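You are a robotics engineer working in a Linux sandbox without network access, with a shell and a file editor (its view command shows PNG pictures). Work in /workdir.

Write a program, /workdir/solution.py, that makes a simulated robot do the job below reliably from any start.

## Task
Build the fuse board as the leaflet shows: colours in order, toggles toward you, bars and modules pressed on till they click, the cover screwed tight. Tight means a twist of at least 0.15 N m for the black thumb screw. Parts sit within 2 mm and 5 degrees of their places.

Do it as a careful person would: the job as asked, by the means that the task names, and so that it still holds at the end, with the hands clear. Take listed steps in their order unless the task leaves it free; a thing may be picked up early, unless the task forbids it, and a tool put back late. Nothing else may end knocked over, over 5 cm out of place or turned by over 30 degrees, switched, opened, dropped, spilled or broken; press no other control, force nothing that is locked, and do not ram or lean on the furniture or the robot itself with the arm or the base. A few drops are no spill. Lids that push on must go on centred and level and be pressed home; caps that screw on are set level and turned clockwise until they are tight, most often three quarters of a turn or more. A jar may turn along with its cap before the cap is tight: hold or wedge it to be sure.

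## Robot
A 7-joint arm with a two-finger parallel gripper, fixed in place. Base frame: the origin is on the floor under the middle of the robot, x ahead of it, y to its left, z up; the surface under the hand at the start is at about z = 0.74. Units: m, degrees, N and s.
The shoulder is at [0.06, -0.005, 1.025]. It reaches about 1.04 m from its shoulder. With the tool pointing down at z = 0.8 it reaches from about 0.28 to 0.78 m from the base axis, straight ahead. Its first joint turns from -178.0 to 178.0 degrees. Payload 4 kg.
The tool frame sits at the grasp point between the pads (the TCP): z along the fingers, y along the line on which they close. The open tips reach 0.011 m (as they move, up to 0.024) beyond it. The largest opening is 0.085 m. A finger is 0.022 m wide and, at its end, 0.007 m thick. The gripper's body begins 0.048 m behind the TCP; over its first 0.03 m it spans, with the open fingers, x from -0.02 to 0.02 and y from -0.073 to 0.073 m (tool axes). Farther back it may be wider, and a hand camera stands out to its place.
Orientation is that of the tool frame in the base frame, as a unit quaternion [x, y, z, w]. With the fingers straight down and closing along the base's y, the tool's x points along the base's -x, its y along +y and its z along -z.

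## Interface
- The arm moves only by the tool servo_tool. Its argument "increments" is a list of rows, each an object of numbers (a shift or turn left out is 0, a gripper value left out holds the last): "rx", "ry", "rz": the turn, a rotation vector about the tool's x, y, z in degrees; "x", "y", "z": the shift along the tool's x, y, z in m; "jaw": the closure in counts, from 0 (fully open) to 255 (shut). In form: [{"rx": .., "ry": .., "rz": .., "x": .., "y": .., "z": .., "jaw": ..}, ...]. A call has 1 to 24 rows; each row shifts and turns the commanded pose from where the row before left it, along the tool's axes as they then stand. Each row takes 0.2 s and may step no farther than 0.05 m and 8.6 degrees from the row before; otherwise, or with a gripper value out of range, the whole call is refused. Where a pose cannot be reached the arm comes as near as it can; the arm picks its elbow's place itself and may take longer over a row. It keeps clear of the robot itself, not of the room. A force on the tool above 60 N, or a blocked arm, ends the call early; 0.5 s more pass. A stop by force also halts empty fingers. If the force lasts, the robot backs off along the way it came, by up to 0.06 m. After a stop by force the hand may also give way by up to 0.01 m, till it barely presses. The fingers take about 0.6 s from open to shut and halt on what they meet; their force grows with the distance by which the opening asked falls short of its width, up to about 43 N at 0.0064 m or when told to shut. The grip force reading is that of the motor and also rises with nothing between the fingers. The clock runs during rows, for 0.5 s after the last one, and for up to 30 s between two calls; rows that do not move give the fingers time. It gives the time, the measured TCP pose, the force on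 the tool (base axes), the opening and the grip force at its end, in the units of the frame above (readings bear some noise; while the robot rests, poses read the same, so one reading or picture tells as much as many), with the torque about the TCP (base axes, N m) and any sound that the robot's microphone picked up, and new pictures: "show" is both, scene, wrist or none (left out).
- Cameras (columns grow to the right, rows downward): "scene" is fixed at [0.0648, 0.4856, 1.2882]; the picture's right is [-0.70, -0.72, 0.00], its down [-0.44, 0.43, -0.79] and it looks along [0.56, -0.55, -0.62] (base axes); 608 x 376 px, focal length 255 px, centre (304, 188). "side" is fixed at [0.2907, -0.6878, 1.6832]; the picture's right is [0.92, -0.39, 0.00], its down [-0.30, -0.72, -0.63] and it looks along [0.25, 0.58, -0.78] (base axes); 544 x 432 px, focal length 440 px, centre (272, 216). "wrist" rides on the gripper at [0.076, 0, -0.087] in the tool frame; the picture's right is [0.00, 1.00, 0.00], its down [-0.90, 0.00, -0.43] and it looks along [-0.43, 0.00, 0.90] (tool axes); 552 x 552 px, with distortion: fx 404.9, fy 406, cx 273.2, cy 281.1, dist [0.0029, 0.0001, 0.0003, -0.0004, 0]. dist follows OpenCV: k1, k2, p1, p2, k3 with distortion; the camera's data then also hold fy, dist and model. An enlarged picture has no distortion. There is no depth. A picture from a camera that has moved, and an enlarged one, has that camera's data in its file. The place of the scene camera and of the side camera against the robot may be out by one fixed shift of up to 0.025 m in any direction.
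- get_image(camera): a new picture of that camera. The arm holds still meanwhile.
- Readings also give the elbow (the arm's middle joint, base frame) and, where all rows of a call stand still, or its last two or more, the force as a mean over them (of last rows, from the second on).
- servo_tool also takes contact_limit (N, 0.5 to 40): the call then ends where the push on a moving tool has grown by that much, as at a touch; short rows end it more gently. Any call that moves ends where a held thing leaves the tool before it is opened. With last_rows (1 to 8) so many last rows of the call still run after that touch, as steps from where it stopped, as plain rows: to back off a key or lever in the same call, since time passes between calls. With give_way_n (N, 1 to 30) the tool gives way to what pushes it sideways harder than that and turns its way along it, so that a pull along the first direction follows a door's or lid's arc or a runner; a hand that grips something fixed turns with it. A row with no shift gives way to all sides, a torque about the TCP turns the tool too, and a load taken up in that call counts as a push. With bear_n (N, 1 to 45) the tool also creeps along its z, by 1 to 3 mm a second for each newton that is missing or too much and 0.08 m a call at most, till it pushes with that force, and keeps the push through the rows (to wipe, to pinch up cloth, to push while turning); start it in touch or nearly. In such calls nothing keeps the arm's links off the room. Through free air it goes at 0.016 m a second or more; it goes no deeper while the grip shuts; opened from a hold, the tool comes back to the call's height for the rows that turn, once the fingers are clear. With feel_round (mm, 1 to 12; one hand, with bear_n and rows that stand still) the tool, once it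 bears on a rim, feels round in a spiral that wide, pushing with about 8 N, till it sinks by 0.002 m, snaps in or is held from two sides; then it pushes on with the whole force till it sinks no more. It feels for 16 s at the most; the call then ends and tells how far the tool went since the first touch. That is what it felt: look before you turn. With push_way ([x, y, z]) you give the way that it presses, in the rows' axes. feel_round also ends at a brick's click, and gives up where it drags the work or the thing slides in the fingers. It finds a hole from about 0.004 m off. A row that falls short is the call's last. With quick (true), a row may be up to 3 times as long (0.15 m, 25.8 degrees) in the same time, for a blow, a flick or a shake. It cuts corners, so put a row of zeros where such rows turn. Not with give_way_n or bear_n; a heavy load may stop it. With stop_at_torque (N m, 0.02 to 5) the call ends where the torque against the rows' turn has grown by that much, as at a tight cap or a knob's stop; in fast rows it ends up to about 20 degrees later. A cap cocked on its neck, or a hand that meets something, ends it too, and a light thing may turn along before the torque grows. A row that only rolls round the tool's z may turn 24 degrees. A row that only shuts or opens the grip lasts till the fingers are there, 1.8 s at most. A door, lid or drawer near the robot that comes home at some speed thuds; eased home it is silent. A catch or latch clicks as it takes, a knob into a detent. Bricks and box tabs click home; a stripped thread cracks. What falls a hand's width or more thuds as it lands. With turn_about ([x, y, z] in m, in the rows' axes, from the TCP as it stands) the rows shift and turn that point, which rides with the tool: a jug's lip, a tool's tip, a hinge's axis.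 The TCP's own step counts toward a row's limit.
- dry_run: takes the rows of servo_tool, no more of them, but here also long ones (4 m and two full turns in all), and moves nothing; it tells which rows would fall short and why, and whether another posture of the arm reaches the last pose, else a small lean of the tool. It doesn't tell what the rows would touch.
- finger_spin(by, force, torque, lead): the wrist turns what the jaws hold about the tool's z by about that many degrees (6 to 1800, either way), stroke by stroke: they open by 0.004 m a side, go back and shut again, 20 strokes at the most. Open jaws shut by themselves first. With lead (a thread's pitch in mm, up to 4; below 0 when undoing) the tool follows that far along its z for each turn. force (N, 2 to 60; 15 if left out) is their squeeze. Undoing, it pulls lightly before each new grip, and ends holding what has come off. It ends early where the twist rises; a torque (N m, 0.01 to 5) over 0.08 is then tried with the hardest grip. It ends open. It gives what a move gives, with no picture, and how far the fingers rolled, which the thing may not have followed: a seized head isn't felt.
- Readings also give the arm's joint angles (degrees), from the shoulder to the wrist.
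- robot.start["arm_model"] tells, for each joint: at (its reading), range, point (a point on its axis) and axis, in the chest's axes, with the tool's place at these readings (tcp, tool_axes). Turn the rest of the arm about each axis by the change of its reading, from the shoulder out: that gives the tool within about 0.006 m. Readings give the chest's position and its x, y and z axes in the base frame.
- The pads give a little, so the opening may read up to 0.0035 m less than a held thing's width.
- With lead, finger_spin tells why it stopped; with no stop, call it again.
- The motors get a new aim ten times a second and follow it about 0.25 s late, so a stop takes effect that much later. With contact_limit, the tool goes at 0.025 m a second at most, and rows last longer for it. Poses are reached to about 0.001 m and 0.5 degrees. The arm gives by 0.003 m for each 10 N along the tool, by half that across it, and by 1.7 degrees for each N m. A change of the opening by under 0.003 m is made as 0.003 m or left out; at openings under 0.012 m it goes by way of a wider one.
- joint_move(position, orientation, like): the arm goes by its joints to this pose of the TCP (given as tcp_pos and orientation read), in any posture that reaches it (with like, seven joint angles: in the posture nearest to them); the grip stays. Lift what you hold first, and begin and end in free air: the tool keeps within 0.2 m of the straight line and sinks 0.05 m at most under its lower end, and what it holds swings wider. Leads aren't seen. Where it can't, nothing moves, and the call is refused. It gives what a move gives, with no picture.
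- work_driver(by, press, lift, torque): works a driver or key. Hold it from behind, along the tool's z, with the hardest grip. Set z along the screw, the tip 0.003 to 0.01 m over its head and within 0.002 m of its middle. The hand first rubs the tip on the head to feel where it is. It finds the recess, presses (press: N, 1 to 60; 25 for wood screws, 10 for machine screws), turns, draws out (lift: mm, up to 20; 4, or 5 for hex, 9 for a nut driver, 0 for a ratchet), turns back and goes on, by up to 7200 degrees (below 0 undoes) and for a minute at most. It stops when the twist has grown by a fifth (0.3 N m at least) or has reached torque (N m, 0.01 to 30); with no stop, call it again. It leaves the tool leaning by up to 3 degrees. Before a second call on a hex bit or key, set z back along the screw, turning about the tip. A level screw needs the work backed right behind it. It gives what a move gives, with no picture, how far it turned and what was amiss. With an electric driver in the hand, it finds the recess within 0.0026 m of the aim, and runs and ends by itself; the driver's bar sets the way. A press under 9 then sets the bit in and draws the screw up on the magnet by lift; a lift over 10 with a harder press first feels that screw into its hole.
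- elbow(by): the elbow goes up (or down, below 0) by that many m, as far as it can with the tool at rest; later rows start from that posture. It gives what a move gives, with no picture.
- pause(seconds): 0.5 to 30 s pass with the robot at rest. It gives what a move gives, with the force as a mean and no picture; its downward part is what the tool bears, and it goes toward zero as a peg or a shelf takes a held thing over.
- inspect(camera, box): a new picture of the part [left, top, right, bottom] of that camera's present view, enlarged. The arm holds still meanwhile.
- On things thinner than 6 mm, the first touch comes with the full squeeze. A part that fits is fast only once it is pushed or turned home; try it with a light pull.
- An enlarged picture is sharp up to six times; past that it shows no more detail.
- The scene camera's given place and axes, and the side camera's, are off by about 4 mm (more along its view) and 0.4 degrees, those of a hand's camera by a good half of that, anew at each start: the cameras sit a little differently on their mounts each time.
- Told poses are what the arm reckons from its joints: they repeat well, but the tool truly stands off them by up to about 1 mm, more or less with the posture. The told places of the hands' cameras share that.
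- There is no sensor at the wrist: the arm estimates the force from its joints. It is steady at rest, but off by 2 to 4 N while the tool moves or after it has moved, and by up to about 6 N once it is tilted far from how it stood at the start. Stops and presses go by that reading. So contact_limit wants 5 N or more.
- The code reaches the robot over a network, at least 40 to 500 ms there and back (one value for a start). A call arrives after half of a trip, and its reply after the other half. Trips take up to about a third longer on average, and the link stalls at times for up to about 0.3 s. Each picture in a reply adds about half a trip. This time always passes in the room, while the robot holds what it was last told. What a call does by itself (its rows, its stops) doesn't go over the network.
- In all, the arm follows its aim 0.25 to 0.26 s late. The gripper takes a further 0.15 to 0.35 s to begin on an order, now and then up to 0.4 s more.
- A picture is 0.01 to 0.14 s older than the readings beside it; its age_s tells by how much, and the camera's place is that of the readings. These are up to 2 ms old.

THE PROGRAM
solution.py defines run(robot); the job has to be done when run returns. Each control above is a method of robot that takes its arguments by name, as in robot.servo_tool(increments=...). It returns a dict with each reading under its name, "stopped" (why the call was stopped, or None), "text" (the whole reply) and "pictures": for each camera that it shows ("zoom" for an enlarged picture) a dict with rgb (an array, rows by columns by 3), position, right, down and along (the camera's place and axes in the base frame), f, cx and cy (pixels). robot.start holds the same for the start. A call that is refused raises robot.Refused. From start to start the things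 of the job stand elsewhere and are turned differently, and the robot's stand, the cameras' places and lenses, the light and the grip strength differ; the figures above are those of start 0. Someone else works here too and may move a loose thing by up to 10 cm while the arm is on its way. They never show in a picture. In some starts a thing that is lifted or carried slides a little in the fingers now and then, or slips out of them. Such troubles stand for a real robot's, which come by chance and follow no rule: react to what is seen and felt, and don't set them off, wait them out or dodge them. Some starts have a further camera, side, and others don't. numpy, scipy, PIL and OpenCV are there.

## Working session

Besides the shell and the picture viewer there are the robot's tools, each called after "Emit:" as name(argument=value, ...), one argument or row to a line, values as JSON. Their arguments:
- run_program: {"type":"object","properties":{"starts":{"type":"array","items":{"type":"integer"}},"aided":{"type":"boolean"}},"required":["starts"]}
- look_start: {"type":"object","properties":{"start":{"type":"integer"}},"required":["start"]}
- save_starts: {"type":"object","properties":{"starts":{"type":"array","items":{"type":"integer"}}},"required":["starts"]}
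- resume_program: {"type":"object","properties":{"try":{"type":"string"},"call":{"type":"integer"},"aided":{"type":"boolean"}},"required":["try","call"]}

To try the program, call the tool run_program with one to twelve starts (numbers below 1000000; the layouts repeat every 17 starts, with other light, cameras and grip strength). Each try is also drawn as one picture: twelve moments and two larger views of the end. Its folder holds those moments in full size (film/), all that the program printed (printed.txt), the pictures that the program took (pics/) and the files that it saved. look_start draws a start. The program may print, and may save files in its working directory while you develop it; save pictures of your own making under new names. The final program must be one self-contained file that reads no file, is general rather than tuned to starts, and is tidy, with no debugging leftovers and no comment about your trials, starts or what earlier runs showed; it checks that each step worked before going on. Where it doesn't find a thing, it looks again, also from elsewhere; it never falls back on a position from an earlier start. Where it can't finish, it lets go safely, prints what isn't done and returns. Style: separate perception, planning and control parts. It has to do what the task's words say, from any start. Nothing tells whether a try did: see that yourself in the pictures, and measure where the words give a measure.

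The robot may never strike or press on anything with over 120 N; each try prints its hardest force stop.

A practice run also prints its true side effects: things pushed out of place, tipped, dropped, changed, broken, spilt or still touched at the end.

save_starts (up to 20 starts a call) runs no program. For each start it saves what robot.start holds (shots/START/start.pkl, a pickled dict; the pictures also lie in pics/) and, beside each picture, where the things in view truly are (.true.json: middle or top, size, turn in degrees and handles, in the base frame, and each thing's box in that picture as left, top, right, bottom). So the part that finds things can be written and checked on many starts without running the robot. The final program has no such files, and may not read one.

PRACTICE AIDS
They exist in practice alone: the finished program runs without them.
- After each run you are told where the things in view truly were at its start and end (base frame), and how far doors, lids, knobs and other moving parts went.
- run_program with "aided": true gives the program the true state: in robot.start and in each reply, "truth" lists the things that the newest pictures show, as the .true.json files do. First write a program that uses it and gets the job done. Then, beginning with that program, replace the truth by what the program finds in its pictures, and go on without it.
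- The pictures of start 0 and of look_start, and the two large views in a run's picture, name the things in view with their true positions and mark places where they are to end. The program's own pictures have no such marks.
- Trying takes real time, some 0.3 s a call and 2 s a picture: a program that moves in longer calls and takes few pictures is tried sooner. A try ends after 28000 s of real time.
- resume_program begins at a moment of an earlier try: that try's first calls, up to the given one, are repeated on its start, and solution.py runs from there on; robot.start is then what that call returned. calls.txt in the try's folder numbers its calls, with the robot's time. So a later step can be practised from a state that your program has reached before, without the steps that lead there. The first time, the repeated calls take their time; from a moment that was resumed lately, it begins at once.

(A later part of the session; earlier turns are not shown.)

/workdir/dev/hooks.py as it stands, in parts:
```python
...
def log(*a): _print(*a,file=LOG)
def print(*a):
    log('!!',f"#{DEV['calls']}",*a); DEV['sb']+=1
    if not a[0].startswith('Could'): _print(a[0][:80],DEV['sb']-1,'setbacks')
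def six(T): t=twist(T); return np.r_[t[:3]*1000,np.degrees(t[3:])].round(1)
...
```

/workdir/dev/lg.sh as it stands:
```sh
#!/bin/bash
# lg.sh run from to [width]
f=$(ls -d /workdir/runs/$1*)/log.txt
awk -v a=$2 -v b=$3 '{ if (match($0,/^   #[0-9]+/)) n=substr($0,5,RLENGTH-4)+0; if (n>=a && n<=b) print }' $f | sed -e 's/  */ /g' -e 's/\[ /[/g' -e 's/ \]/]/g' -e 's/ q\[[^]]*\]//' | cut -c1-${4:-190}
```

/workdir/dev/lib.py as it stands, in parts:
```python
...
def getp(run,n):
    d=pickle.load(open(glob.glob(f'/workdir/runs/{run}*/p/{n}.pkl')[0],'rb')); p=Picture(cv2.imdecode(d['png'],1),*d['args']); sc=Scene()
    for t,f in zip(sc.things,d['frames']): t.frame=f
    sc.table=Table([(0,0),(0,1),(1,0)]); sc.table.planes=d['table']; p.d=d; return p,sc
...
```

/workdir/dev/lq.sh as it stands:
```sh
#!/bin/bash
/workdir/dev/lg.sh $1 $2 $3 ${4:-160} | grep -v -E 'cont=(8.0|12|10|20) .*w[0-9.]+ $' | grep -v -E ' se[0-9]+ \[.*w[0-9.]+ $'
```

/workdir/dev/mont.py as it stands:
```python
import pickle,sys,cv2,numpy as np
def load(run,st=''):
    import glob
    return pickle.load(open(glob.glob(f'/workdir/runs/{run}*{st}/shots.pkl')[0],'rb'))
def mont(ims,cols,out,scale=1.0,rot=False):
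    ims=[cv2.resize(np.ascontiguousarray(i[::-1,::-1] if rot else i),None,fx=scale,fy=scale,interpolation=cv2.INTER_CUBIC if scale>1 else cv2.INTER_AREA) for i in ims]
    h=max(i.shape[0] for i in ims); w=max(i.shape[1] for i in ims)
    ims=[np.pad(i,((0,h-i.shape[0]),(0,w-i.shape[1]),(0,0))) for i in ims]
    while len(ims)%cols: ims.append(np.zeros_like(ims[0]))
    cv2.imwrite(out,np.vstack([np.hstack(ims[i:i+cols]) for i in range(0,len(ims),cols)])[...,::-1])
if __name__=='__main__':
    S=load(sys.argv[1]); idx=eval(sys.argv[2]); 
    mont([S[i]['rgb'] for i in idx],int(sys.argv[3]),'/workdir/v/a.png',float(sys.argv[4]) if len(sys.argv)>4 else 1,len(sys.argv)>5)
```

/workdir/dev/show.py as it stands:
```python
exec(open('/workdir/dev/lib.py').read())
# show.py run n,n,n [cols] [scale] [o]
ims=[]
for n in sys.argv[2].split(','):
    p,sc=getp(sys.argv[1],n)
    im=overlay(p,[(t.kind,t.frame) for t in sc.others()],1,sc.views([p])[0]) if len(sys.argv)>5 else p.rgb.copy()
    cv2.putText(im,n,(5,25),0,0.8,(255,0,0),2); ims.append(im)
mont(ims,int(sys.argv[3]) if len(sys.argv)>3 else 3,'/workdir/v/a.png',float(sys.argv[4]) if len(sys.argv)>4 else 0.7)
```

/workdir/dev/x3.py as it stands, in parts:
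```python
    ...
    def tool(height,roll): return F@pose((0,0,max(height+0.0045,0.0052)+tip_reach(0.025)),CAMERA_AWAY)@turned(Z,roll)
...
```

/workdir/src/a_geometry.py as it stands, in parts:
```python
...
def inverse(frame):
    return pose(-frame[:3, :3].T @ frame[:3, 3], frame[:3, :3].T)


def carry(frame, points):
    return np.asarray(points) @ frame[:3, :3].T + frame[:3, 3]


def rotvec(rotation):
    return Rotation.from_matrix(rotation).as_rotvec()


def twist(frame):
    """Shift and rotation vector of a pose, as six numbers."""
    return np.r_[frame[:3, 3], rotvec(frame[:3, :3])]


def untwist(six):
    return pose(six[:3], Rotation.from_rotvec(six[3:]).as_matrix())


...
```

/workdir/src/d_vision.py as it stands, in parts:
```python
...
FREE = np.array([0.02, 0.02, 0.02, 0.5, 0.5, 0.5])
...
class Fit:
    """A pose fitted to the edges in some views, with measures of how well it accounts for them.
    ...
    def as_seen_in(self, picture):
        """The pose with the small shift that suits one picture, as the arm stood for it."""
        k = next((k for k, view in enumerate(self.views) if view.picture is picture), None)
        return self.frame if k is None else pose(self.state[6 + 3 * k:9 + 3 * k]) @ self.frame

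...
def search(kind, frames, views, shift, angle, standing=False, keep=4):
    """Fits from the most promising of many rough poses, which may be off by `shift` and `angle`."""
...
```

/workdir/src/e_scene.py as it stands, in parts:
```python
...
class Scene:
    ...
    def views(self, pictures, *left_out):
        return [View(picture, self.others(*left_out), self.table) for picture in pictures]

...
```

View /workdir/v/a.png

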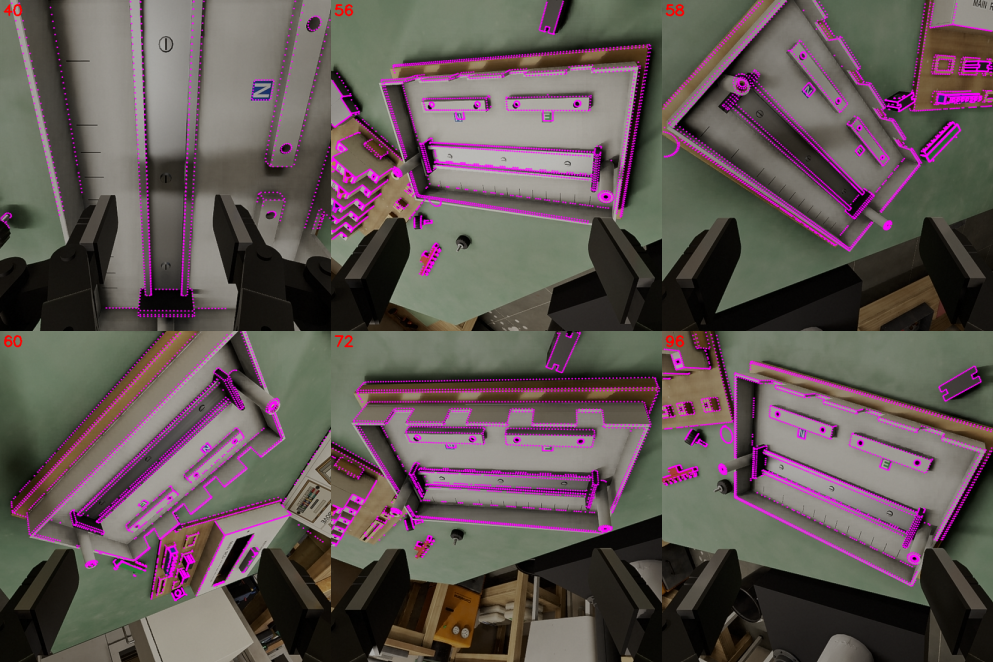

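```bash
cd /workdir && dev/lg.sh 020_start64 205 240 170; echo; dev/lq.sh 020_start61 150 235 170
```

```text
 #205 448s se20 [540.4 -382.5 846.9] e0.6/0.4 F [1.1 4.1 -0.9] w85.0 
 #207 453s se20 [517. -361.8 841.3] e0.3/0.3 F [1.4 3.7 -0.3] w85.0 
 refine cable entry [204, 206, 208] [553.6 -364.2 748.9 -90. 0.3 -1.3] -> [554.9 -365.2 749.8 -90. 0.1 0.3] sight2.9 agr0.76 new0.34 sup0.55 mk1.00
 pick cable entry [-0. 0. 39.9 0. 0. 180.] w14 c0.4 lean0
 #209 458s se13 [554.8 -365.4 824.6] e0.3/0.2 F [2.6 1.4 -1.5] w29.6 
 last_look 210 [0.9 0.1 -0.2] sight0.99 agr0.60 sup0.74
 #211 460s se2 cont=12 [555.9 -364.9 815.] e0.7/0.2 F [1.6 2.5 -0.7] w29.6 
 #212 462s se4 cont=8.0 [555. -364.5 802.5] e0.9/0.2 F [1.6 1.6 -0.8] w29.6 
 #213 463s se4 cont=8.0 [555.2 -364.9 789.8] e0.9/0.4 F [1.6 1.8 0.9] w29.6 
 #214 465s se1 [555.7 -365.3 790.1] e0.6/0.4 F [1.1 2.4 0.9] w14.4 
 #215 467s se6 cont=20 [555.4 -365.2 820.2] e0.7/0.4 F [1.9 1.8 -2.4] w14.4 
 hold 216 [-0.3 0. -0.1 -0.7 -0. 0.5] sup0.32 agr0.64
 #217 473s se24 [506.8 -21.5 861.8] e1.1/0.3 F [0.7 2.8 0.2] w14.0 
 #218 474s se2 [506.6 -21.1 846.8] e1.1/0.3 F [1.3 1.3 -1.9] w14.0 
 hold 219 [-0.3 -0.6 0.7 -0.8 -0.1 -0.2] sup0.68 agr0.73
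 #220 477s se8 [506.5 -21.4 897.4] e1.1/0.3 F [0. 3.4 -1.] w14.0 
!! #220 Could not fit the cable entry yet: the case is not where it was.
 #221 481s se13 [386.5 -88.3 963.9] e0.8/0.2 F [2.8 2.7 -1.4] w14.0 
 #223 486s se20 [504.3 10.3 955.9] e1.2/0.3 F [2.4 1.4 -2.9] w14.0 
 #225 491s se21 [387.7 109.6 928.2] e0.7/0.4 F [2.5 0.6 -2.5] w14.0 
 review [222, 224, 226] [('case', array([420.8, -20.9, 739.7, -109.8, 0. , -0.])), ('blue bar', array([485.9, 15.2, 772.7, -109.8, 0. , -0.])), ('green bar', array([447.9
 #227 497s se8 [447. 50.1 976.2] e0.9/0.2 F [1.4 1.1 -2.3] w14.0 
 #229 502s se17 [433.6 -119.2 966.2] e1.0/0.3 F [0.4 4. -0.4] w14.0 
 #231 506s se18 [339.3 -119.3 947.5] e1.2/0.3 F [1.8 4.7 -1.1] w14.0 
 refine case [228, 230, 232] [420.8 -20.9 739.7 -109.8 0. -0.] -> [420.7 -20.8 740.4 -109.9 0. 0.] sight2.4 agr0.76 new0.69 sup0.67 mk1.00
 #233 513s se24 [476.6 -49.6 947.9] e1.1/0.2 F [0.8 3. -1.3] w14.0 
 #234 517s se13 [508.2 -20.8 848.] e1.4/0.2 F [2.1 2.1 -1.9] w14.0 
 hold 235 [0. 0.1 -0. 0.1 0.2 -0.3] sup0.77 agr0.75
 adjust [-0.6 0.1 -0. 0.] gain0.82 err0.5
 line_up lean2 sight0.18 agr0.33 sup0.69 case [420.4 -21.3 -109.9] doubt0.5
 #236 518s se1 cont=8.0 [508.2 -20.8 845.2] e1.7/0.2 rel[0.5 -0.6 36.] F [0.5 1.5 -1.7] w14.0 
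 #237 519s se1 cont=8.0 [508.9 -20.4 842.1] e1.2/0.3 rel[-0.1 -0.1 32.9] F [0.9 2. -0.7] w14.0 
 #238 520s se1 cont=8.0 [508.5 -20.8 839.8] e1.8/0.4 rel[0.4 -0.3 30.6] F [1.4 2.1 -1.4] w14.0 
 #239 521s se1 cont=8.0 [508.8 -20.5 836.2] e1.5/0.5 rel[0. -0.2 27.] F [-0.3 1.5 -0.8] w14.0 
 #240 524s se11 cont=7 [508.9 -20.3 808.9] e5.2/0.2 rel[-0.2 -0.1 -0.3] F [1.6 2.1 -0.4] w14.0 TOUCH 

 last_look 151 [0.4 0.3 0.1] sight1.00 agr0.73 sup0.80
 hold 157 [-0.3 0.7 -0.6 0.3 0.1 -0.1] sup0.73 agr0.65
 put_down [475.1 525.8 747. 40. 0. 90.] lean0
 hold 162 [-0. 0.1 -0. 0.2 0.1 0.] sup0.74 agr0.64
 #164 348s se14 cont=6 [482.4 517.4 768.5] e6.8/0.4 F [-1.8 -0.4 1.5] w22.1 TOUCH 
 refine green bar [169, 171] [475.2 525.4 746.7 40.3 -0.3 89.9] -> [474.7 526.1 746.7 40.3 -0. 90.2] sight2.0 agr0.83 new0.79 sup0.70 mk0.98
 pick green bar [0. 10.4 15.5 90. 30. 180.] w84 c2.1 lean60
 last_look 174 [-0.7 -0.5 0.6] sight1.00 agr0.70 sup0.76
 hold 181 [-0.4 -0. -0.3 0.5 0.3 -0.3] sup0.70 agr0.70
 stretch
 #186 393s jo0 [459.1 -130.1 1060.1] e0.3/0.2 F [-0.8 -0.1 -1.4] w83.8 
!! #186 Could not fit the green bar yet: there is no clear way.
 put_down [486.6 516.2 747. -120. 0. 90.] lean60
 #190 407s se14 cont=6 [473.8 524. 758.5] e7.3/0.2 F [0.3 0.3 1.3] w83.8 TOUCH 
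 refine green bar [195, 197] [487.1 516.3 747.3 -120. -0.2 90.] -> [486.7 516.2 746.4 -119.6 -0. 90.4] sight2.0 agr0.83 new0.78 sup0.71 mk0.97
 pick green bar [0. 10.4 15.5 90. 30. 180.] w84 c2.1 lean60
 last_look 199 [0.2 -0.4 1.] sight1.00 agr0.72 sup0.71
 hold 206 [-0.2 0. 0.2 0.3 0. -0.3] sup0.68 agr0.72
 hold 210 [0.6 0.1 -0.4 0.1 -1.3 0.1] sup0.56 agr0.72
 adjust [-0.2 -1.1 -0.1 0.] gain0.77 err0.5
 line_up lean29 sight0.21 agr0.37 sup0.56 case [539.9 -120.7 -89.7] doubt0.4
 #215 452s se5 cont=7 [599.7 -176.8 797.4] e15.0/0.3 rel[0.4 -0.3 9.5] F [-1.2 -0.9 2.1] w83.8 TOUCH 
 #216 454s se5 cont=11 [600.7 -176.7 796.8] e14.0/0.4 rel[0.3 0.7 8.9] F [-0.5 0.1 0.6] w83.8 TOUCH 
 #217 455s se5 cont=15 [600.9 -176.6 795.7] e12.9/0.7 rel[0.2 0.9 7.8] F [-1. 0.1 1.5] w83.8 TOUCH 
 #218 456s se3 bear=2 [600.3 -176.5 795.8] e0.6/0.1 rel[0.1 0.3 7.9] F [-1.6 -0.3 1.2] w83.8 
 hold 221 [0.7 -0. 0.1 0. -9. -0.1] sup0.62 agr0.70
!! #221 Could not fit the green bar yet: it slid in the fingers.
 hold 223 [-0.3 -0.1 0.3 -0.1 0. -0.1] sup0.66 agr0.71
 adjust [0. 0.1 -0.1 0.] gain0.78 err0.5
 line_up lean20 sight0.28 agr0.39 sup0.63 case [539.9 -120.8 -89.7] doubt0.4
 #228 466s se5 cont=7 [600.3 -175.8 790.8] e7.5/0.4 rel[-0.8 0.5 2.4] F [-0.5 -0.1 2.7] w83.8 TOUCH 
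 #229 468s se8 bear=26 [601.7 -176.1 783.7] e7.2/0.3 rel[-0.4 1.9 -4.7] F [-2.7 -0.6 21.3] w83.8 {'heard': 'snap'}
 #230 470s se5 bear=2 [601.7 -176.3 783.9] e0.3/0.2 rel[-0.2 1.9 -4.5] F [4.3 -2.2 1.2] w83.8 
 adjust [-0.3 2. -4.5 0.] gain0.44 err0.5
 glance 234 True sight1.00 agr0.67 sup0.63 sight0.36 agr0.47 sup0.54
== 4 fit the cable entry call 234 t 475.2 cpu 54 pics 68
```

```bash
cd /workdir && python dev/ins.py 020 '^(red|teal|black|yellow|blue bre|orange|purple|green br|green ba)' | cut -c1-170; grep -h corr runs/020*/log.txt
```

```text
/020_start53
   green ba #134/29 L(0.3,0.3).69 T(-0.2,0.5,1.7) T(295.2,-287.6,-28.5)
   green ba #194/29 L(0.2,-0.1).64 T(-0.2,0.3,2) T(-37.1,-289.5,-33.3)
   green ba #231/29 L(-0.4,0.7).71 T(0.2,-0.9,8.7) T(281.9,-304.7,-30.3)
   green ba #269/29 L(-0,0.5).70 T(0.6,0.7,2.4) T(279.2,-299.9,-32.2)
   green ba #312/29 L(0.8,1.8).68 T(1.8,0.7,8.6) T(0.4,-0,1.6) T(-39.8,-285.3,-31.5)
/020_start58
   green ba #121/43 L(0.6,0.1).46 T(0.4,0.3,1.6) B*(-0.3,0.9,-2.6) felt(0.3,-0.9)
   red isol #288/30 H(-0.3,0.1).63 L(-0.2,0.4).61 T(-0.8,-0.7,6.2) B*(-1,-1.2,0.3) felt(-1.5,-1.4)
   teal lea #339/0 H(0.6,-0.9).62 L(0.9,-0.6).57 T(-0.5,-0.6,6.2) B*(-0.7,-0.3,-0.1) felt(-0.8,-0.4)
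   black br #369/1 H(-0.2,1.4).67 L(-0.3,0.8).61 T(-0.1,0.8,5.2) B*(-0.1,-0.4,-0.1) felt(-0.2,-0.9)
   yellow b #398/2 H(0.3,0.5).64 L(-0.2,0.7).60 T(-0.5,0.4,5.4) B*(0.1,-0.5,-0.1) felt(-0.3,-1)
   blue bre #430/0 H(0.2,0.6).62 L(0.1,0.7).59 T(-0.9,0.3,5.4) B*(-0.1,-0.8,-0.3) felt(-0.4,-1)
   orange b #459/2 H(0.2,0.4).65 L(-0.1,0.5).59 T(-0.3,-0.1,5.5) B*(-0.1,-0.9,0) felt(-0.6,-0.9)
   purple b #492/6 H(0.5,0.4).60 L(0.3,0.3).49 T(-0.1,0.5,5.8) B*(0.2,-0.7,0.4) felt(-0.4,-0.2)
   green br #665/1 H(0.3,-0.9).39 L(0.5,-0.7).31 T(-0.8,0.2,4.7) B*(-0.8,0.7,-0.5) felt(-0.7,0.8)
/020_start61
   green ba #210/29 L(-0.2,-1.1).56 T(0.4,-0.3,9.5) T(0.3,0.7,8.9) T(0.2,0.9,7.8)
   green ba #223/20 L(0,0.1).63 T(-0.8,0.5,2.4) B*(-0.4,1.9,-4.7) felt(-0.3,2)
   red isol #415/0 H(0.8,0.5).69 L(0.4,0.4).74 T(-0.4,0.4,6.4) B*(-0.9,0.5,0.5) felt(-1.1,0.3)
   teal lea #444/0 H(0.4,-0.1).68 L(0.3,0).70 T(-0.6,0,6.7) B*(-0.8,0.1,0.6) felt(-1,0.1)
   black br #474/0 H(0.6,-0.2).68 L(0.3,-0.2).68 T(-0.8,1,6.3) B*(-0.7,0.4,-1.1) felt(-0.6,0.7)
   yellow b #503/0 H(0.6,-0.3).66 L(0.1,-0.3).69 T(-0.7,0.4,6.9) B*(-0.4,0.8,-0.1) felt(-0.4,1)
   blue bre #532/1 H(0.6,-0.5).67 L(0.2,-0.2).64 T(-0.2,1.2,5.7) B*(-0.3,0.6,0.4) felt(-0.8,0.5)
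   orange b #561/3 H(0.5,-0.5).66 L(0.2,-0).64 T(-0.7,0.5,5.9) B*(-0.4,0.3,0.1) felt(-0.7,0.3)
   purple b #689/10 H(-0.5,0.1).45
   purple b #710/1 H(-0.2,-0.4).54 L(0,-0.2).46 T(-0.8,1.2,6.1) B*(-0.1,1.1,0.3) felt(0.2,1.3)
   green br #742/0 H(1.1,-0.2).64 L(-0,-0.3).64 T(-0.2,0.4,5.9) B*(0,0.6,-0.1) felt(-0.1,1.1)
/020_start62
   green ba #153/29 L(-0.2,0.8).52 T(-0.2,0.1,2.3) B*(-0.1,0.5,0.8) felt(0.2,-0.5)
   red isol #362/0 H(0.2,-0.5).67 L(-0,-0.3).73 T(-0.6,0.9,6.2) B*(-0.4,0.9,0.3) felt(-0.4,0.8)
   teal lea #414/0 H(0.3,-0.6).65 L(0,-0.3).69 T(-0.7,0.7,6.4) B*(-0.6,0.7,0.7) felt(-0.6,0.7)
   black br #446/1 H(0.5,-0.5).66 L(-0,-0.6).67 T(-0.8,1,6) B*(-0.3,1.6,0.4) felt(-0.8,1.6)
   yellow b #474/0 H(0.4,-0.5).64 L(0.1,-0.7).65 T(-0.7,0.2,6.1) B*(-0.3,0.7,0.6) felt(-0.7,0.8)
   blue bre #505/0 H(0.7,-0.7).65 L(0.1,-0.2).62 T(-0.7,0.7,5.6) B*(-0.3,1.2,0.4) felt(-0.7,1.3)
   orange b #534/1 H(0.6,-0.7).65 L(0.4,-0.5).64 T(-0.8,0.3,5.3) B*(-0.4,1.1,0.4) felt(-0.6,1)
   purple b #571/6 H(0.2,-0.8).67 L(0.1,-0.4).63 T(-1.1,1.2,6.2) B*(-0.3,1.3,0.7) felt(-0.7,1.6)
   green br #759/22 H(-0.8,-1.5).42
   green br #779/20 H(-0.7,-0.6).63 L(-0.6,-0.2).46 T(0.4,0.5,5.8) B*(0.4,1.3,0.5) felt(-0,1.6)
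/020_start64
   green ba #160/44 L(0.3,-0.1).50 T(0.2,-0.3,1.1) B*(0.4,-0.2,-3.3) felt(-0.6,0.3)
   red isol #349/15 H(-0.5,0.1).66 L(-0.4,-0.3).69 T(-0.5,-0.4,5.6) B*(-0.4,-0.7,-0.2) felt(-0.1,0.3)
   teal lea #421/0 H(0.2,1.1).64 L(-0.3,0.9).66 T(-0.4,-0.7,6.6) B*(-0.4,-0.5,-0.1) felt(-0.4,-0.5)
   black br #454/0 H(0.4,0.5).63 L(-0.1,0.5).61 T(0.3,0.5,5.2) B*(0,-0.5,-0.7) felt(0.1,-0.8)
   yellow b #484/0 H(-0.1,0.6).63 L(-0,0.3).59 T(-0.3,0.6,5.5) B*(-0.1,-0.5,-0.4) felt(-0,-0.8)
   blue bre #515/0 H(0,0.7).65
   blue bre #521/1 H(0.1,0.4).65 L(0.1,0.4).58 T(-0.2,-0.2,5.2) B*(0,-0.7,-0.1) felt(0.1,-0.6)
   orange b #549/1 H(0.1,0.1).64 L(0.1,0.1).59 T(-0.4,0.4,5) B*(-0.5,-0.6,-0.8) felt(-0.6,-0.9)
   purple b #581/0 H(1,-0.8).60 L(1,-0.4).57 T(-0.7,0.6,5.2) B*(-0.5,0.1,-0.3) felt(-0.8,0)
   green br #612/1 H(-0.4,1).64 L(-0.3,0.8).59 T(-0.5,0.7,5.5) B*(0.1,-0.7,-0.4) felt(0.1,-0.5)
/020_start66
   green ba #106/30 L(-1.2,-0.9).74 T(0.6,0.3,2.1) B*(1,1.7,-3.4) felt(1,1.8)
   red isol #343/15 H(-1,0.4).74 L(-0.2,0.3).74 T(0.1,-0.3,6.1) B*(0,-0.2,-0.6) felt(-0.1,-0.3)
   teal lea #374/0 H(0.7,-1.1).69 L(0.4,-0.7).68 T(-0.3,0.6,5.9) B*(-0.4,0.9,-0.1) felt(-0.2,0.9)
   black br #406/0 H(-0.6,0.4).67 L(-0.3,0.5).69 T(0.3,0.2,5.5) B*(0.1,0.2,0) felt(0.5,0.3)
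   yellow b #435/0 H(0.7,-1.1).67 L(0.2,-0.9).67 T(0.1,1.1,6.2) B*(-0,1.2,0.2) felt(-0.1,1.5)
   blue bre #464/0 H(0.2,-0.8).68 L(0.4,-0.8).63 T(0.2,0.5,5.2) B*(0.2,1.2,0.3) felt(0.2,1.3)
   orange b #493/0 H(0.1,-0.7).68 L(-0.1,-0.6).62 T(-0.2,0.6,4.7) B*(-0.3,0.9,-0.1) felt(0,1.3)
   purple b #525/1 H(-1.1,0.5).62 L(-0.7,0.4).63 T(-0.4,0.5,6.1) B*(-0.3,0.1,-0) felt(0.3,0.2)
   green br #556/1 H(0.4,-1.3).68 L(0.5,-0.7).65 T(0.2,0.2,6) B*(0.3,1,0) felt(0.2,1.4)
corr [ 0.5  0.8  0.9  0.2 -0.  -0. ]
corr [-0.6  1.2 -0.3  0.2  0.1 -0.1]
corr [ 0.4 -0.3  1.   0.1  0.1 -0. ]
corr [-3.8  3.7 -2.6  0.2  0.1 -0.1]
corr [-1.4  1.6  0.9  0.1 -0.   0.1]
corr [ 1.  -0.2 -0.4  0.2 -0.2  0.1]
```

```bash
cd /workdir && cat > dev/t_bias.py <<'E'
exec(open('/workdir/dev/lib.py').read())
import re
for d in sorted(glob.glob('/workdir/runs/020*')):
    run=os.path.basename(d); L=open(d+'/log.txt').read().split('\n'); name=''
    for i,l in enumerate(L):
        if l.startswith('=='): name=' '.join(l.split()[4:6])
        if l.startswith(' glance') and 'True' in l and re.search('red|teal|black|yellow|orange',name):
            n=int(l.split()[1]); p,sc=getp(run,n)
            k=[j for j in range(i) if L[j].startswith(' hold ')][-1]; m=int(L[k].split()[1]); q,sq=getp(run,m); hi,hf,hw=q.d['hold']
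            th=sc.things[hi]; sc.case.frame=untwist(twist(sc.case.frame)); th.frame=untwist(twist(th.frame))
            part=Fit(th.kind,th.frame,sc.views([p],th),FREE/8)
            C=sc.case.frame; T=inverse(C)@q.tool
            # module seen after release, against the tool pose of the glance
            print(run[-2:],name[:6],'toolx',T[:3,0].round(0),'hold',six(hf) if 0 else (twist(hf)[:3]*1000).round(1),'seen-in-tool',(carry(inverse(p.tool),part.as_seen_in(p)[:3,3])*1000).round(1),'seen-nominal',((inverse(th.frame)@part.as_seen_in(p))[:3,3]*1000).round(1),'tilt',np.degrees(twist(inverse(th.frame)@part.frame)[3:]).round(1), 'held tilt',np.degrees(rotvec((inverse(C)@q.tool@hf)[:3,:3])).round(1))
E
python dev/t_bias.py
```

```text
58 red is toolx [ 1. -0. -1.] hold [19.9 -0.1 66.5] seen-in-tool [ 24.5   2.1 109.9] seen-nominal [-0.2  0.5  0.8] tilt [-0.2 -0.3  0.2] held tilt [-0.  -0.  -0.4]
58 teal l toolx [-1. -0.  0.] hold [-0.4  0.  67.5] seen-in-tool [ -0.5  -0.2 101.8] seen-nominal [-0.2 -0.3  0.3] tilt [-0.1  0.4  0.2] held tilt [0.1 0.4 0. ]
58 black  toolx [1. 0. 0.] hold [-6.1  0.6 67.2] seen-in-tool [ -5.7   1.4 103.4] seen-nominal [0.2 1.  0.3] tilt [-0.3 -0.2 -0. ] held tilt [ 0.1 -0.1 -0.1]
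58 yellow toolx [ 1. -0. -0.] hold [-4.9  1.3 66. ] seen-in-tool [ -3.8   2.2 104.7] seen-nominal [0.2 1.2 0.4] tilt [-0.  -0.7  0. ] held tilt [0.4 0.1 0.1]
58 orange toolx [ 1. -0. -0.] hold [-5.3  0.9 66.5] seen-in-tool [ -3.4   2.  102.8] seen-nominal [0.5 0.8 0.5] tilt [-0.  -0.8 -0. ] held tilt [ 0.  -0.1 -0.1]
61 red is toolx [ 1. -0.  0.] hold [-1.2  0.1 66.7] seen-in-tool [ -1.4  -0.3 103.5] seen-nominal [ 0.1 -0.2  0.5] tilt [-0.1 -0.2  0.3] held tilt [ 0.1 -0.1 -0.2]
61 teal l toolx [ 1. -0. -0.] hold [-0.9  0.1 66.7] seen-in-tool [ -0.9   0.4 103.4] seen-nominal [ 0.4 -0.2  0.5] tilt [-0.1 -0.3 -0.3] held tilt [ 0.1 -0.2 -0.3]
61 black  toolx [1. 0. 0.] hold [-6.2  0.2 66.9] seen-in-tool [ -5.3  -0.4 102.9] seen-nominal [0.5 0.2 0.6] tilt [-0.1 -0.2 -0. ] held tilt [ 0.  -0.   0.2]
61 yellow toolx [ 1. -0. -0.] hold [-5.7  0.1 65.8] seen-in-tool [ -5.8   0.1 103.5] seen-nominal [ 0.5 -0.2  0.1] tilt [-0.1 -0.1 -0.1] held tilt [-0.3  0.4 -0.4]
61 orange toolx [ 1.  0. -0.] hold [-6.1  0.2 67.2] seen-in-tool [ -5.3   0.2 103.5] seen-nominal [0.3 0.1 0.4] tilt [-0.1 -0.3 -0.1] held tilt [ 0.  -0.   0.2]
62 red is toolx [1. 0. 0.] hold [-1.   0.2 66.4] seen-in-tool [ -0.8  -0.4 103.5] seen-nominal [ 0.6 -0.5  0.2] tilt [ 0.  -0.1 -0.3] held tilt [ 0.2 -0.2  0.2]
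62 teal l toolx [ 1.  0. -0.] hold [ 0.2  0.1 66.3] seen-in-tool [  0.4  -0.7 103.3] seen-nominal [ 0.5 -0.6 -0. ] tilt [-0.2 -0.3  0. ] held tilt [-0.1  0.1 -0.1]
62 black  toolx [ 1.  0. -0.] hold [-5.1  0.1 69.2] seen-in-tool [ -5.5  -0.9 104.8] seen-nominal [ 0.1 -0.2 -0. ] tilt [-0.1 -0.  -0.1] held tilt [-0.5 -0.2  0.2]
62 yellow toolx [1. 0. 0.] hold [-6.3  0.3 66.1] seen-in-tool [ -5.9  -1.4 102. ] seen-nominal [ 0.4 -0.4  0.2] tilt [-0.1 -0.3  0.3] held tilt [-0.   0.1 -0. ]
62 orange toolx [ 1.  0. -0.] hold [-5.9  0.1 65.9] seen-in-tool [ -5.8   0.8 104.4] seen-nominal [ 0.2 -0.8 -0.1] tilt [-0.1 -0.  -0. ] held tilt [ 0.  -0.   0.3]
64 red is toolx [-0.  1.  0.] hold [ 7.4  0.  75.6] seen-in-tool [  7.5   0.2 109.2] seen-nominal [-0.5 -0.3  0.1] tilt [-0.4  0.1  0.1] held tilt [0.1 0.2 0. ]
64 teal l toolx [1. 0. 0.] hold [ 1.5 -0.2 66.7] seen-in-tool [  1.2   1.1 101. ] seen-nominal [-0.6  0.5  0.3] tilt [-0.7 -0.1 -0. ] held tilt [-0.3 -0.1 -0. ]
64 black  toolx [1. 0. 0.] hold [-4.7  0.3 66.1] seen-in-tool [ -4.    1.1 101.6] seen-nominal [0.2 0.8 0.1] tilt [-0.2 -0.1  0.2] held tilt [ 0.  -0.   0.3]
64 yellow toolx [1. 0. 0.] hold [-5.5  0.3 67.2] seen-in-tool [ -4.3   1.3 103.6] seen-nominal [ 0.2  0.7 -0.1] tilt [-0.2 -0.3  0.1] held tilt [-0.5  0.   0.2]
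64 orange toolx [ 1. -0.  0.] hold [-4.7  0.2 66.8] seen-in-tool [ -4.1   1.7 102.4] seen-nominal [0.1 0.6 0.2] tilt [-0.3 -0.2  0. ] held tilt [-0.1 -0.1  0.1]
66 red is toolx [-1.  0.  0.] hold [-9.4 -0.1 68.8] seen-in-tool [-10.1   0.1 106.1] seen-nominal [-0.6  0.1  0.3] tilt [-0.1  0.1 -0. ] held tilt [-0.2  0.1 -0.2]
66 teal l toolx [ 1. -0.  0.] hold [ 0.1  0.1 65.9] seen-in-tool [  1.   -1.1 102.5] seen-nominal [-0.3 -1.  -0.1] tilt [-0.  -0.1 -0. ] held tilt [-0.  -0.1  0. ]
66 black  toolx [-1.  0.  0.] hold [ 2.7 -0.2 66.6] seen-in-tool [  1.7   0.2 102.1] seen-nominal [-0.9  0.3  0.3] tilt [-0.2 -0.1 -0.1] held tilt [ 0.  -0.1  0.1]
66 yellow toolx [ 1. -0.  0.] hold [-4.3 -0.3 65.9] seen-in-tool [  0.1  -1.2 103.2] seen-nominal [ 0.4 -0.6 -0.1] tilt [-0.1 -0.9 -0. ] held tilt [-0.1 -0.2 -0.2]
66 orange toolx [ 1. -0.  0.] hold [-4.8 -0.2 66.1] seen-in-tool [ -3.1  -1.4 103.2] seen-nominal [-0.1 -0.5 -0.2] tilt [-0.1 -0.7 -0.2] held tilt [-0.1 -0.2 -0.1]
```

```bash
cd /workdir && dev/lg.sh 020_start58 390 415 170
```

```text
 #391 809s se2 cont=12 [647. 193.5 842.3] e0.7/0.5 F [0.3 0.5 1.4] w61.3 
 #392 810s se4 cont=8.0 [646.5 193.9 829.6] e1.2/0.2 F [-0.6 1.5 1.4] w61.3 
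 #393 812s se4 cont=8.0 [647.4 193.9 815.3] e1.2/0.2 F [-0.5 2. 2.5] w61.3 
 #394 814s se1 [647.4 193.4 816.] e1.3/0.4 F [-0.8 2.6 -0.6] w45.1 
 #395 816s se7 cont=20 [647.2 193.6 846.5] e1.7/0.4 F [-0.9 1.9 0.8] w45.1 
 hold 396 [-0.1 -0.4 -0.3 -1.5 0. 0.1] sup0.66 agr0.69
 #397 822s se23 [438.9 -26.5 912.9] e0.7/0.4 F [0.4 0.8 0.5] w45.1 
 hold 398 [0.1 0. -0.4 0.1 -0.1 -0.4] sup0.64 agr0.67
 adjust [0.3 0.5 0.2 0.1] gain0.24 err1.2
 line_up lean1 sight0.28 agr0.43 sup0.64 case [461.3 -30.1 -90.1] doubt0.6
 #399 825s se4 cont=10 [439.1 -27.8 899.7] e0.6/0.4 rel[1.5 0.2 69.8] F [2.6 -1. 1.2] w45.1 
 #400 826s se3 cont=10 [439.2 -28.2 890.3] e0.5/0.4 rel[1.9 0.3 60.4] F [1.2 0.8 1.4] w45.1 
 #401 829s se10 cont=10 [439.4 -26.3 852.9] e0.5/0.4 rel[-0. 0.5 23.] F [0.2 1.8 -1.2] w45.1 
 hold 402 [-0.1 -0. 0.3 -0.1 0.2 0.3] sup0.68 agr0.67
 adjust [-0.2 0.7 0.2 -0.] gain0.58 err0.5
 line_up lean2 sight0.31 agr0.45 sup0.60 case [461.7 -30. -90.1] doubt0.4
 #403 830s se1 cont=8.0 [438.7 -26. 849.] e0.2/0.4 rel[-0.3 -0.5 18.7] F [0.6 1.3 0.6] w45.1 
 #404 832s se1 cont=8.0 [439.6 -26.1 845.9] e0.9/0.2 rel[-0.2 0.4 15.6] F [0.7 0.3 1.6] w45.1 
 #405 832s se1 cont=8.0 [439. -25.9 842.6] e0.9/0.1 rel[-0.4 -0.3 12.3] F [-1.4 0.6 2.3] w45.1 
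 #406 834s se2 cont=8.0 [439.1 -25.6 837.9] e0.3/0.2 rel[-0.7 -0.2 7.6] F [1. -0.5 1.7] w45.1 
 #407 835s se5 cont=7 [439.7 -25.8 835.7] e10.6/0.4 rel[-0.5 0.4 5.4] F [-0.2 -0.6 2.4] w45.1 TOUCH 
 #408 838s se8 bear=28 [438.8 -26.4 830.2] e5.6/0.6 rel[0.1 -0.5 -0.1] F [-6.4 1.1 28.6] w45.1 {'heard': 'snap'}
 #409 839s se5 bear=2 [438.7 -26.1 830.3] e0.3/0.4 rel[-0.2 -0.6 0.] F [-0.5 0.6 0.1] w45.1 
 adjust [-0.3 -1. 0.1 0.] gain0.37 err0.5
 #410 840s se1 [440.2 -25.2 830.3] e1.7/0.6 rel[-1.1 0.9 0.] F [0.9 2. 1.6] w61.3 
 #411 842s se4 [437.9 -25.8 866.1] e1.0/0.7 rel[-0.5 -1.3 35.8] F [0.7 1.5 0.9] w61.3 
 #412 844s se8 [438.2 -25.7 868.8] e0.9/0.6 rel[-0.6 -1. 38.5] F [-1. 1.3 1.9] w61.3 
 glance 413 True sight1.00 agr0.74 sup0.64 sight0.41 agr0.51 sup0.59
== 13 fit the blue breaker call 413 t 844.5 cpu 58 pics 105
 #414 850s se19 [663.8 232.5 900.5] e2.4/0.9 F [-0.7 1.5 2.4] w85.3 
 #415 851s se1 [662.6 232.5 898.2] e0.3/0.4 F [-1.1 1.7 0.9] w85.3 
```

```bash
cd /workdir && dev/lg.sh 020_start61 905 950 150 | grep -v 'se2[0-9] \['; echo; dev/lq.sh 020_start61 995 1060 170
```

```text
 #905 1694s se5 bear=2 [488.9 248.8 784.] e0.7/0.1 rel[-0.3 -0.3 2.4] F [-2.1 0.1 1.8] w30.1 
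 #906 1695s se1 [488.9 248.8 784.1] e0.1/0.0 rel[-0.3 -0.3 2.5] F [-2.1 0.2 2.2] w46.1 
 #907 1696s se4 [512.5 248.8 808.7] e0.8/0.1 rel[-0.2 23.3 27.1] F [-2.2 0.5 0.] w46.1 
 #908 1698s se9 [492.3 236.6 871.1] e0.9/0.0 rel[11.9 3. 89.5] F [-2.8 0.1 0.2] w46.1 
 #909 1701s se11 [483.4 228.6 878.6] e0.4/0.2 rel[19.9 -5.9 97.] F [-1.8 -0.4 -1.1] w84.8 
 #911 1705s se17 [427.7 291.9 866.3] e0.5/0.5 rel[-43.6 -61.4 84.7] F [-0.8 -0.7 -0.7] w84.8 
 refine comb [910, 912] [467.5 248.4 757.5 90.1 -0.1 0.] -> [467.2 248.5 757.7 90. -0.4 0.8] sight1.9 agr0.83 new0.79 sup0.64 mk1.00
 pick comb [0. 5.2 33.1 -90. 0. 180.] w30 c1.1 lean1
 #913 1709s se12 [463. 248.8 825.1] e1.1/0.1 F [-1.7 0.7 0.6] w46.1 
 last_look 914 [-0.4 0.2 -0.2] sight1.00 agr0.75 sup0.60
 #915 1710s se2 cont=12 [462. 248.4 816.6] e0.5/0.1 F [-0.7 0.4 -0.2] w46.1 
 #916 1712s se4 cont=8.0 [462.5 248.5 803.1] e0.6/0.0 F [-1.4 0.1 -0.1] w46.1 
 #917 1713s se4 cont=8.0 [461.7 248.7 790.7] e0.8/0.1 F [-0.8 0.8 0.3] w46.1 
 #918 1715s se1 [461.8 248.8 790.9] e0.7/0.1 F [-0.6 0.8 0.4] w30.1 
 #919 1717s se6 cont=20 [461.6 248.7 821.] e0.8/0.1 F [-0.6 -0.4 -2.2] w30.1 
 hold 920 [0.4 0. -0.2 -0.2 -0.7 0.] sup0.51 agr0.71
 #922 1723s se2 [478.9 -129.9 858.7] e1.8/0.1 F [-0.7 -0.3 0.5] w30.1 
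 hold 923 [-4.6 0. 5.6 -0.1 2.2 -0.1] sup0.61 agr0.67
!! #923 Could not fit the comb yet: it slid in the fingers.
 #924 1725s se4 [483.9 -130.8 863.9] e1.8/0.2 F [-3. -0.2 -1.7] w30.1 
 hold 925 [-0.3 -0. 0. 0.1 0.4 0.] sup0.57 agr0.67
 adjust [0.5 0.1 0.3 0.1] gain0.76 err0.5
 line_up lean2 sight0.30 agr0.40 sup0.55 case [541.3 -120.4 -89.7] doubt0.4
 #926 1728s se1 cont=8.0 [484.6 -128.8 861.7] e1.7/0.4 rel[-0.8 -0.8 17.7] F [-1.4 0.2 -1.3] w30.1 
 #927 1728s se1 cont=8.0 [485.3 -129.6 858.2] e1.7/0.5 rel[-0. -0.1 14.2] F [-0.6 0.7 -0.6] w30.1 
 #928 1729s se1 cont=8.0 [485.5 -129.4 856.] e1.7/0.4 rel[-0.2 0.1 12.] F [-0.2 1.5 -0.2] w30.1 
 #929 1730s se1 cont=8.0 [486.1 -130.5 854.1] e1.0/0.5 rel[0.9 0.6 10.1] F [-0.7 0.9 0.4] w30.1 
 #930 1732s se6 cont=7 [486. -129.9 847.1] e7.8/0.5 rel[0.3 0.6 3.1] F [-0.2 0.3 0.5] w30.1 TOUCH 
 #931 1733s se3 cont=11 [486. -129.9 847.1] e8.1/0.1 rel[0.3 0.6 3.1] F [-0.5 -0.2 0.3] w30.1 TOUCH 
 #932 1734s se3 cont=15 [486. -129.9 847.1] e8.1/0.0 rel[0.3 0.6 3.1] F [-1.2 0.1 0.8] w30.1 TOUCH 
 #933 1735s se3 bear=2 [486. -129.9 847.1] e0.0/0.0 rel[0.3 0.6 3.1] F [-1.5 0.1 2.7] w30.1 
 #934 1737s se4 [485.6 -130.3 863.4] e1.4/0.1 rel[0.7 0.2 19.4] F [-0.8 0.1 -1.2] w30.1 
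 #935 1738s se4 [485.3 -129.2 863.3] e1.5/0.3 rel[-0.4 -0.1 19.3] F [-0.8 -0.3 -1.7] w30.1 
 hold 936 [1.5 -0. -1.4 0.1 -1.2 -0.] sup0.59 agr0.66
 adjust [-0.1 0.3 0.2 0.1] gain0.69 err0.5
 line_up lean1 sight0.30 agr0.40 sup0.54 case [541.1 -120.3 -89.7] doubt0.4
 #937 1739s se1 cont=8.0 [483.3 -129.1 860.7] e0.9/0.3 rel[-0.6 -0.4 18.] F [-0.6 -0.6 0.5] w30.1 
 #938 1740s se1 cont=8.0 [483.7 -129.1 857.2] e1.5/0.4 rel[-0.6 -0. 14.5] F [-2. 0.6 -0.1] w30.1 
 #939 1741s se1 cont=8.0 [484.1 -128.5 855.3] e0.9/0.5 rel[-1.2 0.4 12.6] F [-2.4 0.2 -0.2] w30.1 
 #940 1742s se1 cont=8.0 [483.8 -128.8 852.4] e1.1/0.2 rel[-0.9 0.1 9.7] F [-0.7 0.6 -0.8] w30.1 
 #941 1743s se5 cont=7 [483.9 -128.7 846.6] e8.0/0.3 rel[-1. 0.2 3.9] F [-0.6 0.4 1.] w30.1 TOUCH 
 #942 1745s se3 cont=11 [483.7 -128.6 846.6] e8.9/0.2 rel[-1.1 -0. 3.9] F [-0.9 0.3 0.2] w30.1 TOUCH 
 #943 1746s se3 cont=15 [483.8 -128.7 846.5] e8.8/0.2 rel[-1. 0.1 3.8] F [-0.7 1.3 0.4] w30.1 TOUCH 
 #944 1751s se8 bear=9 feel=3 [479.8 -129.8 839.6] e8.1/0.1 rel[0.1 -3.9 -3.1] F [-1.5 0.3 1.9] w30.1 STOP:stopped in row 8: it sank and bears again, 
 #945 1752s se1 cont=7 [479.9 -129.9 839.5] e1.8/0.0 rel[0.2 -3.8 -3.2] F [-2.4 0.6 5.1] w30.1 
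 #946 1754s se8 bear=24 [480.1 -129.7 838.2] e0.6/0.5 rel[-0. -3.6 -4.5] F [-7.7 1.4 24.2] w30.1 {'heard': 'snap'}
 #947 1756s se5 bear=2 [480.2 -129.7 838.2] e0.1/0.3 rel[-0. -3.5 -4.5] F [-1.9 0. 1.4] w30.1 
 adjust [0.1 3.2 -4.4 -0.] gain0.41 err0.5
 #948 1757s se1 [480.3 -130. 837.3] e1.0/0.0 rel[0.3 -3.4 -5.4] F [-1.8 -0.2 1.2] w46.1 
 #949 1758s se4 [480.7 -130.3 873.3] e0.7/0.1 rel[0.6 -3. 30.6] F [-1.7 -0.5 -1.] w46.1 
 glance 950 True sight0.39 agr0.55 sup0.68 sight0.29 agr0.43 sup0.59
== 20 fit the cover call 950 t 1758.4 cpu 118 pics 232

 hold 996 [-0.5 0.1 -0. 0.1 -0.5 -0.] sup0.54 agr0.76
 hold 999 [0.2 0. -0.3 0.2 0.5 -0.] sup0.60 agr0.75
 adjust [0.2 -0.4 0.3 0.1] gain0.67 err0.5
 line_up lean0 sight0.39 agr0.54 sup0.60 case [540.5 -120.6 -89.7] doubt0.4
 #1004 1859s se7 cont=7 [518.5 5. 863.9] e10.1/0.1 rel[-0.5 0.7 5.8] F [-0.5 0.6 0.7] w24.3 TOUCH 
 #1005 1860s se5 bear=2 [518.5 5. 863.9] e0.0/0.0 rel[-0.5 0.7 5.8] F [1.4 2.3 2.5] w24.3 
 holds True [0.1 -0.1 5.4 -0.1 -1.2 -0.1]
 glance 1008 True sight0.95 agr0.75 sup0.68 sight0.40 agr0.56 sup0.63
== 22 fit the thumb screw call 1008 t 1863.3 cpu 127 pics 248
 refine thumb screw [1010, 1012, 1014] [452.4 321.5 762.8 3.2 17.6 20.1] -> None
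 refine thumb screw [1010, 1012, 1014, 1016, 1019] [452.4 321.5 762.8 3.2 17.6 20.1] -> None
!! #1019 Could not fit the thumb screw yet: it is not where it was.
 review [1022, 1025, 1027] [('thumb screw', array([422.7, 312.4, 745.1, 35.8, -38.9, 45.9]))]
 refine thumb screw [1029, 1031, 1034] [422.7 312.4 745.1 35.8 -38.9 45.9] -> [421.9 313.2 746.5 27.9 -30.4 51.] sight3.0 agr0.86 new0.54 sup0.49 mk1.00
 refine thumb screw [1029, 1031, 1034, 1036, 1039] [421.9 313.2 746.5 27.9 -30.4 51.] -> [422.4 313. 746.7 -25.3 38.8 46.2] sight5.0 agr0.87 new0.52 sup0.53 mk1.00
 pick thumb screw [-9.4 5.4 31.9 -30. -15. 180.] w25 c1.9 lean43
 last_look 1042 [0.5 -0.7 0.4] sight1.00 agr0.75 sup0.56
 hold 1048 [0. 0. -0.3 -0.1 -1.9 -0.] sup0.57 agr0.74
 hold 1052 [0.9 -0.1 -0.6 -0. -1.6 -0.] sup0.58 agr0.74
 adjust [0.2 -0.3 0.1 0.2] gain0.68 err0.5
 line_up lean18 sight0.26 agr0.38 sup0.51 case [540.5 -120.4 -89.6] doubt0.4
 #1057 1964s se7 cont=7 [514.2 -253.3 866.7] e11.0/0.4 rel[-0.1 0.3 6.5] F [-0.7 0. 0.4] w25.0 TOUCH 
 #1058 1965s se5 bear=2 [514.2 -253.3 866.7] e0.0/0.0 rel[-0.1 0.3 6.5] F [-1.3 0.3 2.9] w25.0 
 holds True [-0.1 -0.1 6. -0.4 -0.8 -1.]
 glance 1061 True sight1.00 agr0.75 sup0.67 sight0.23 agr0.31 sup0.50
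== 23 tighten the thumb screw call 1061 t 1967.8 cpu 134 pics 265
```

```bash
cd /workdir && python dev/show.py 020_start61 920,923,925,936 2 0.9 o
```

```text
(no output)
```

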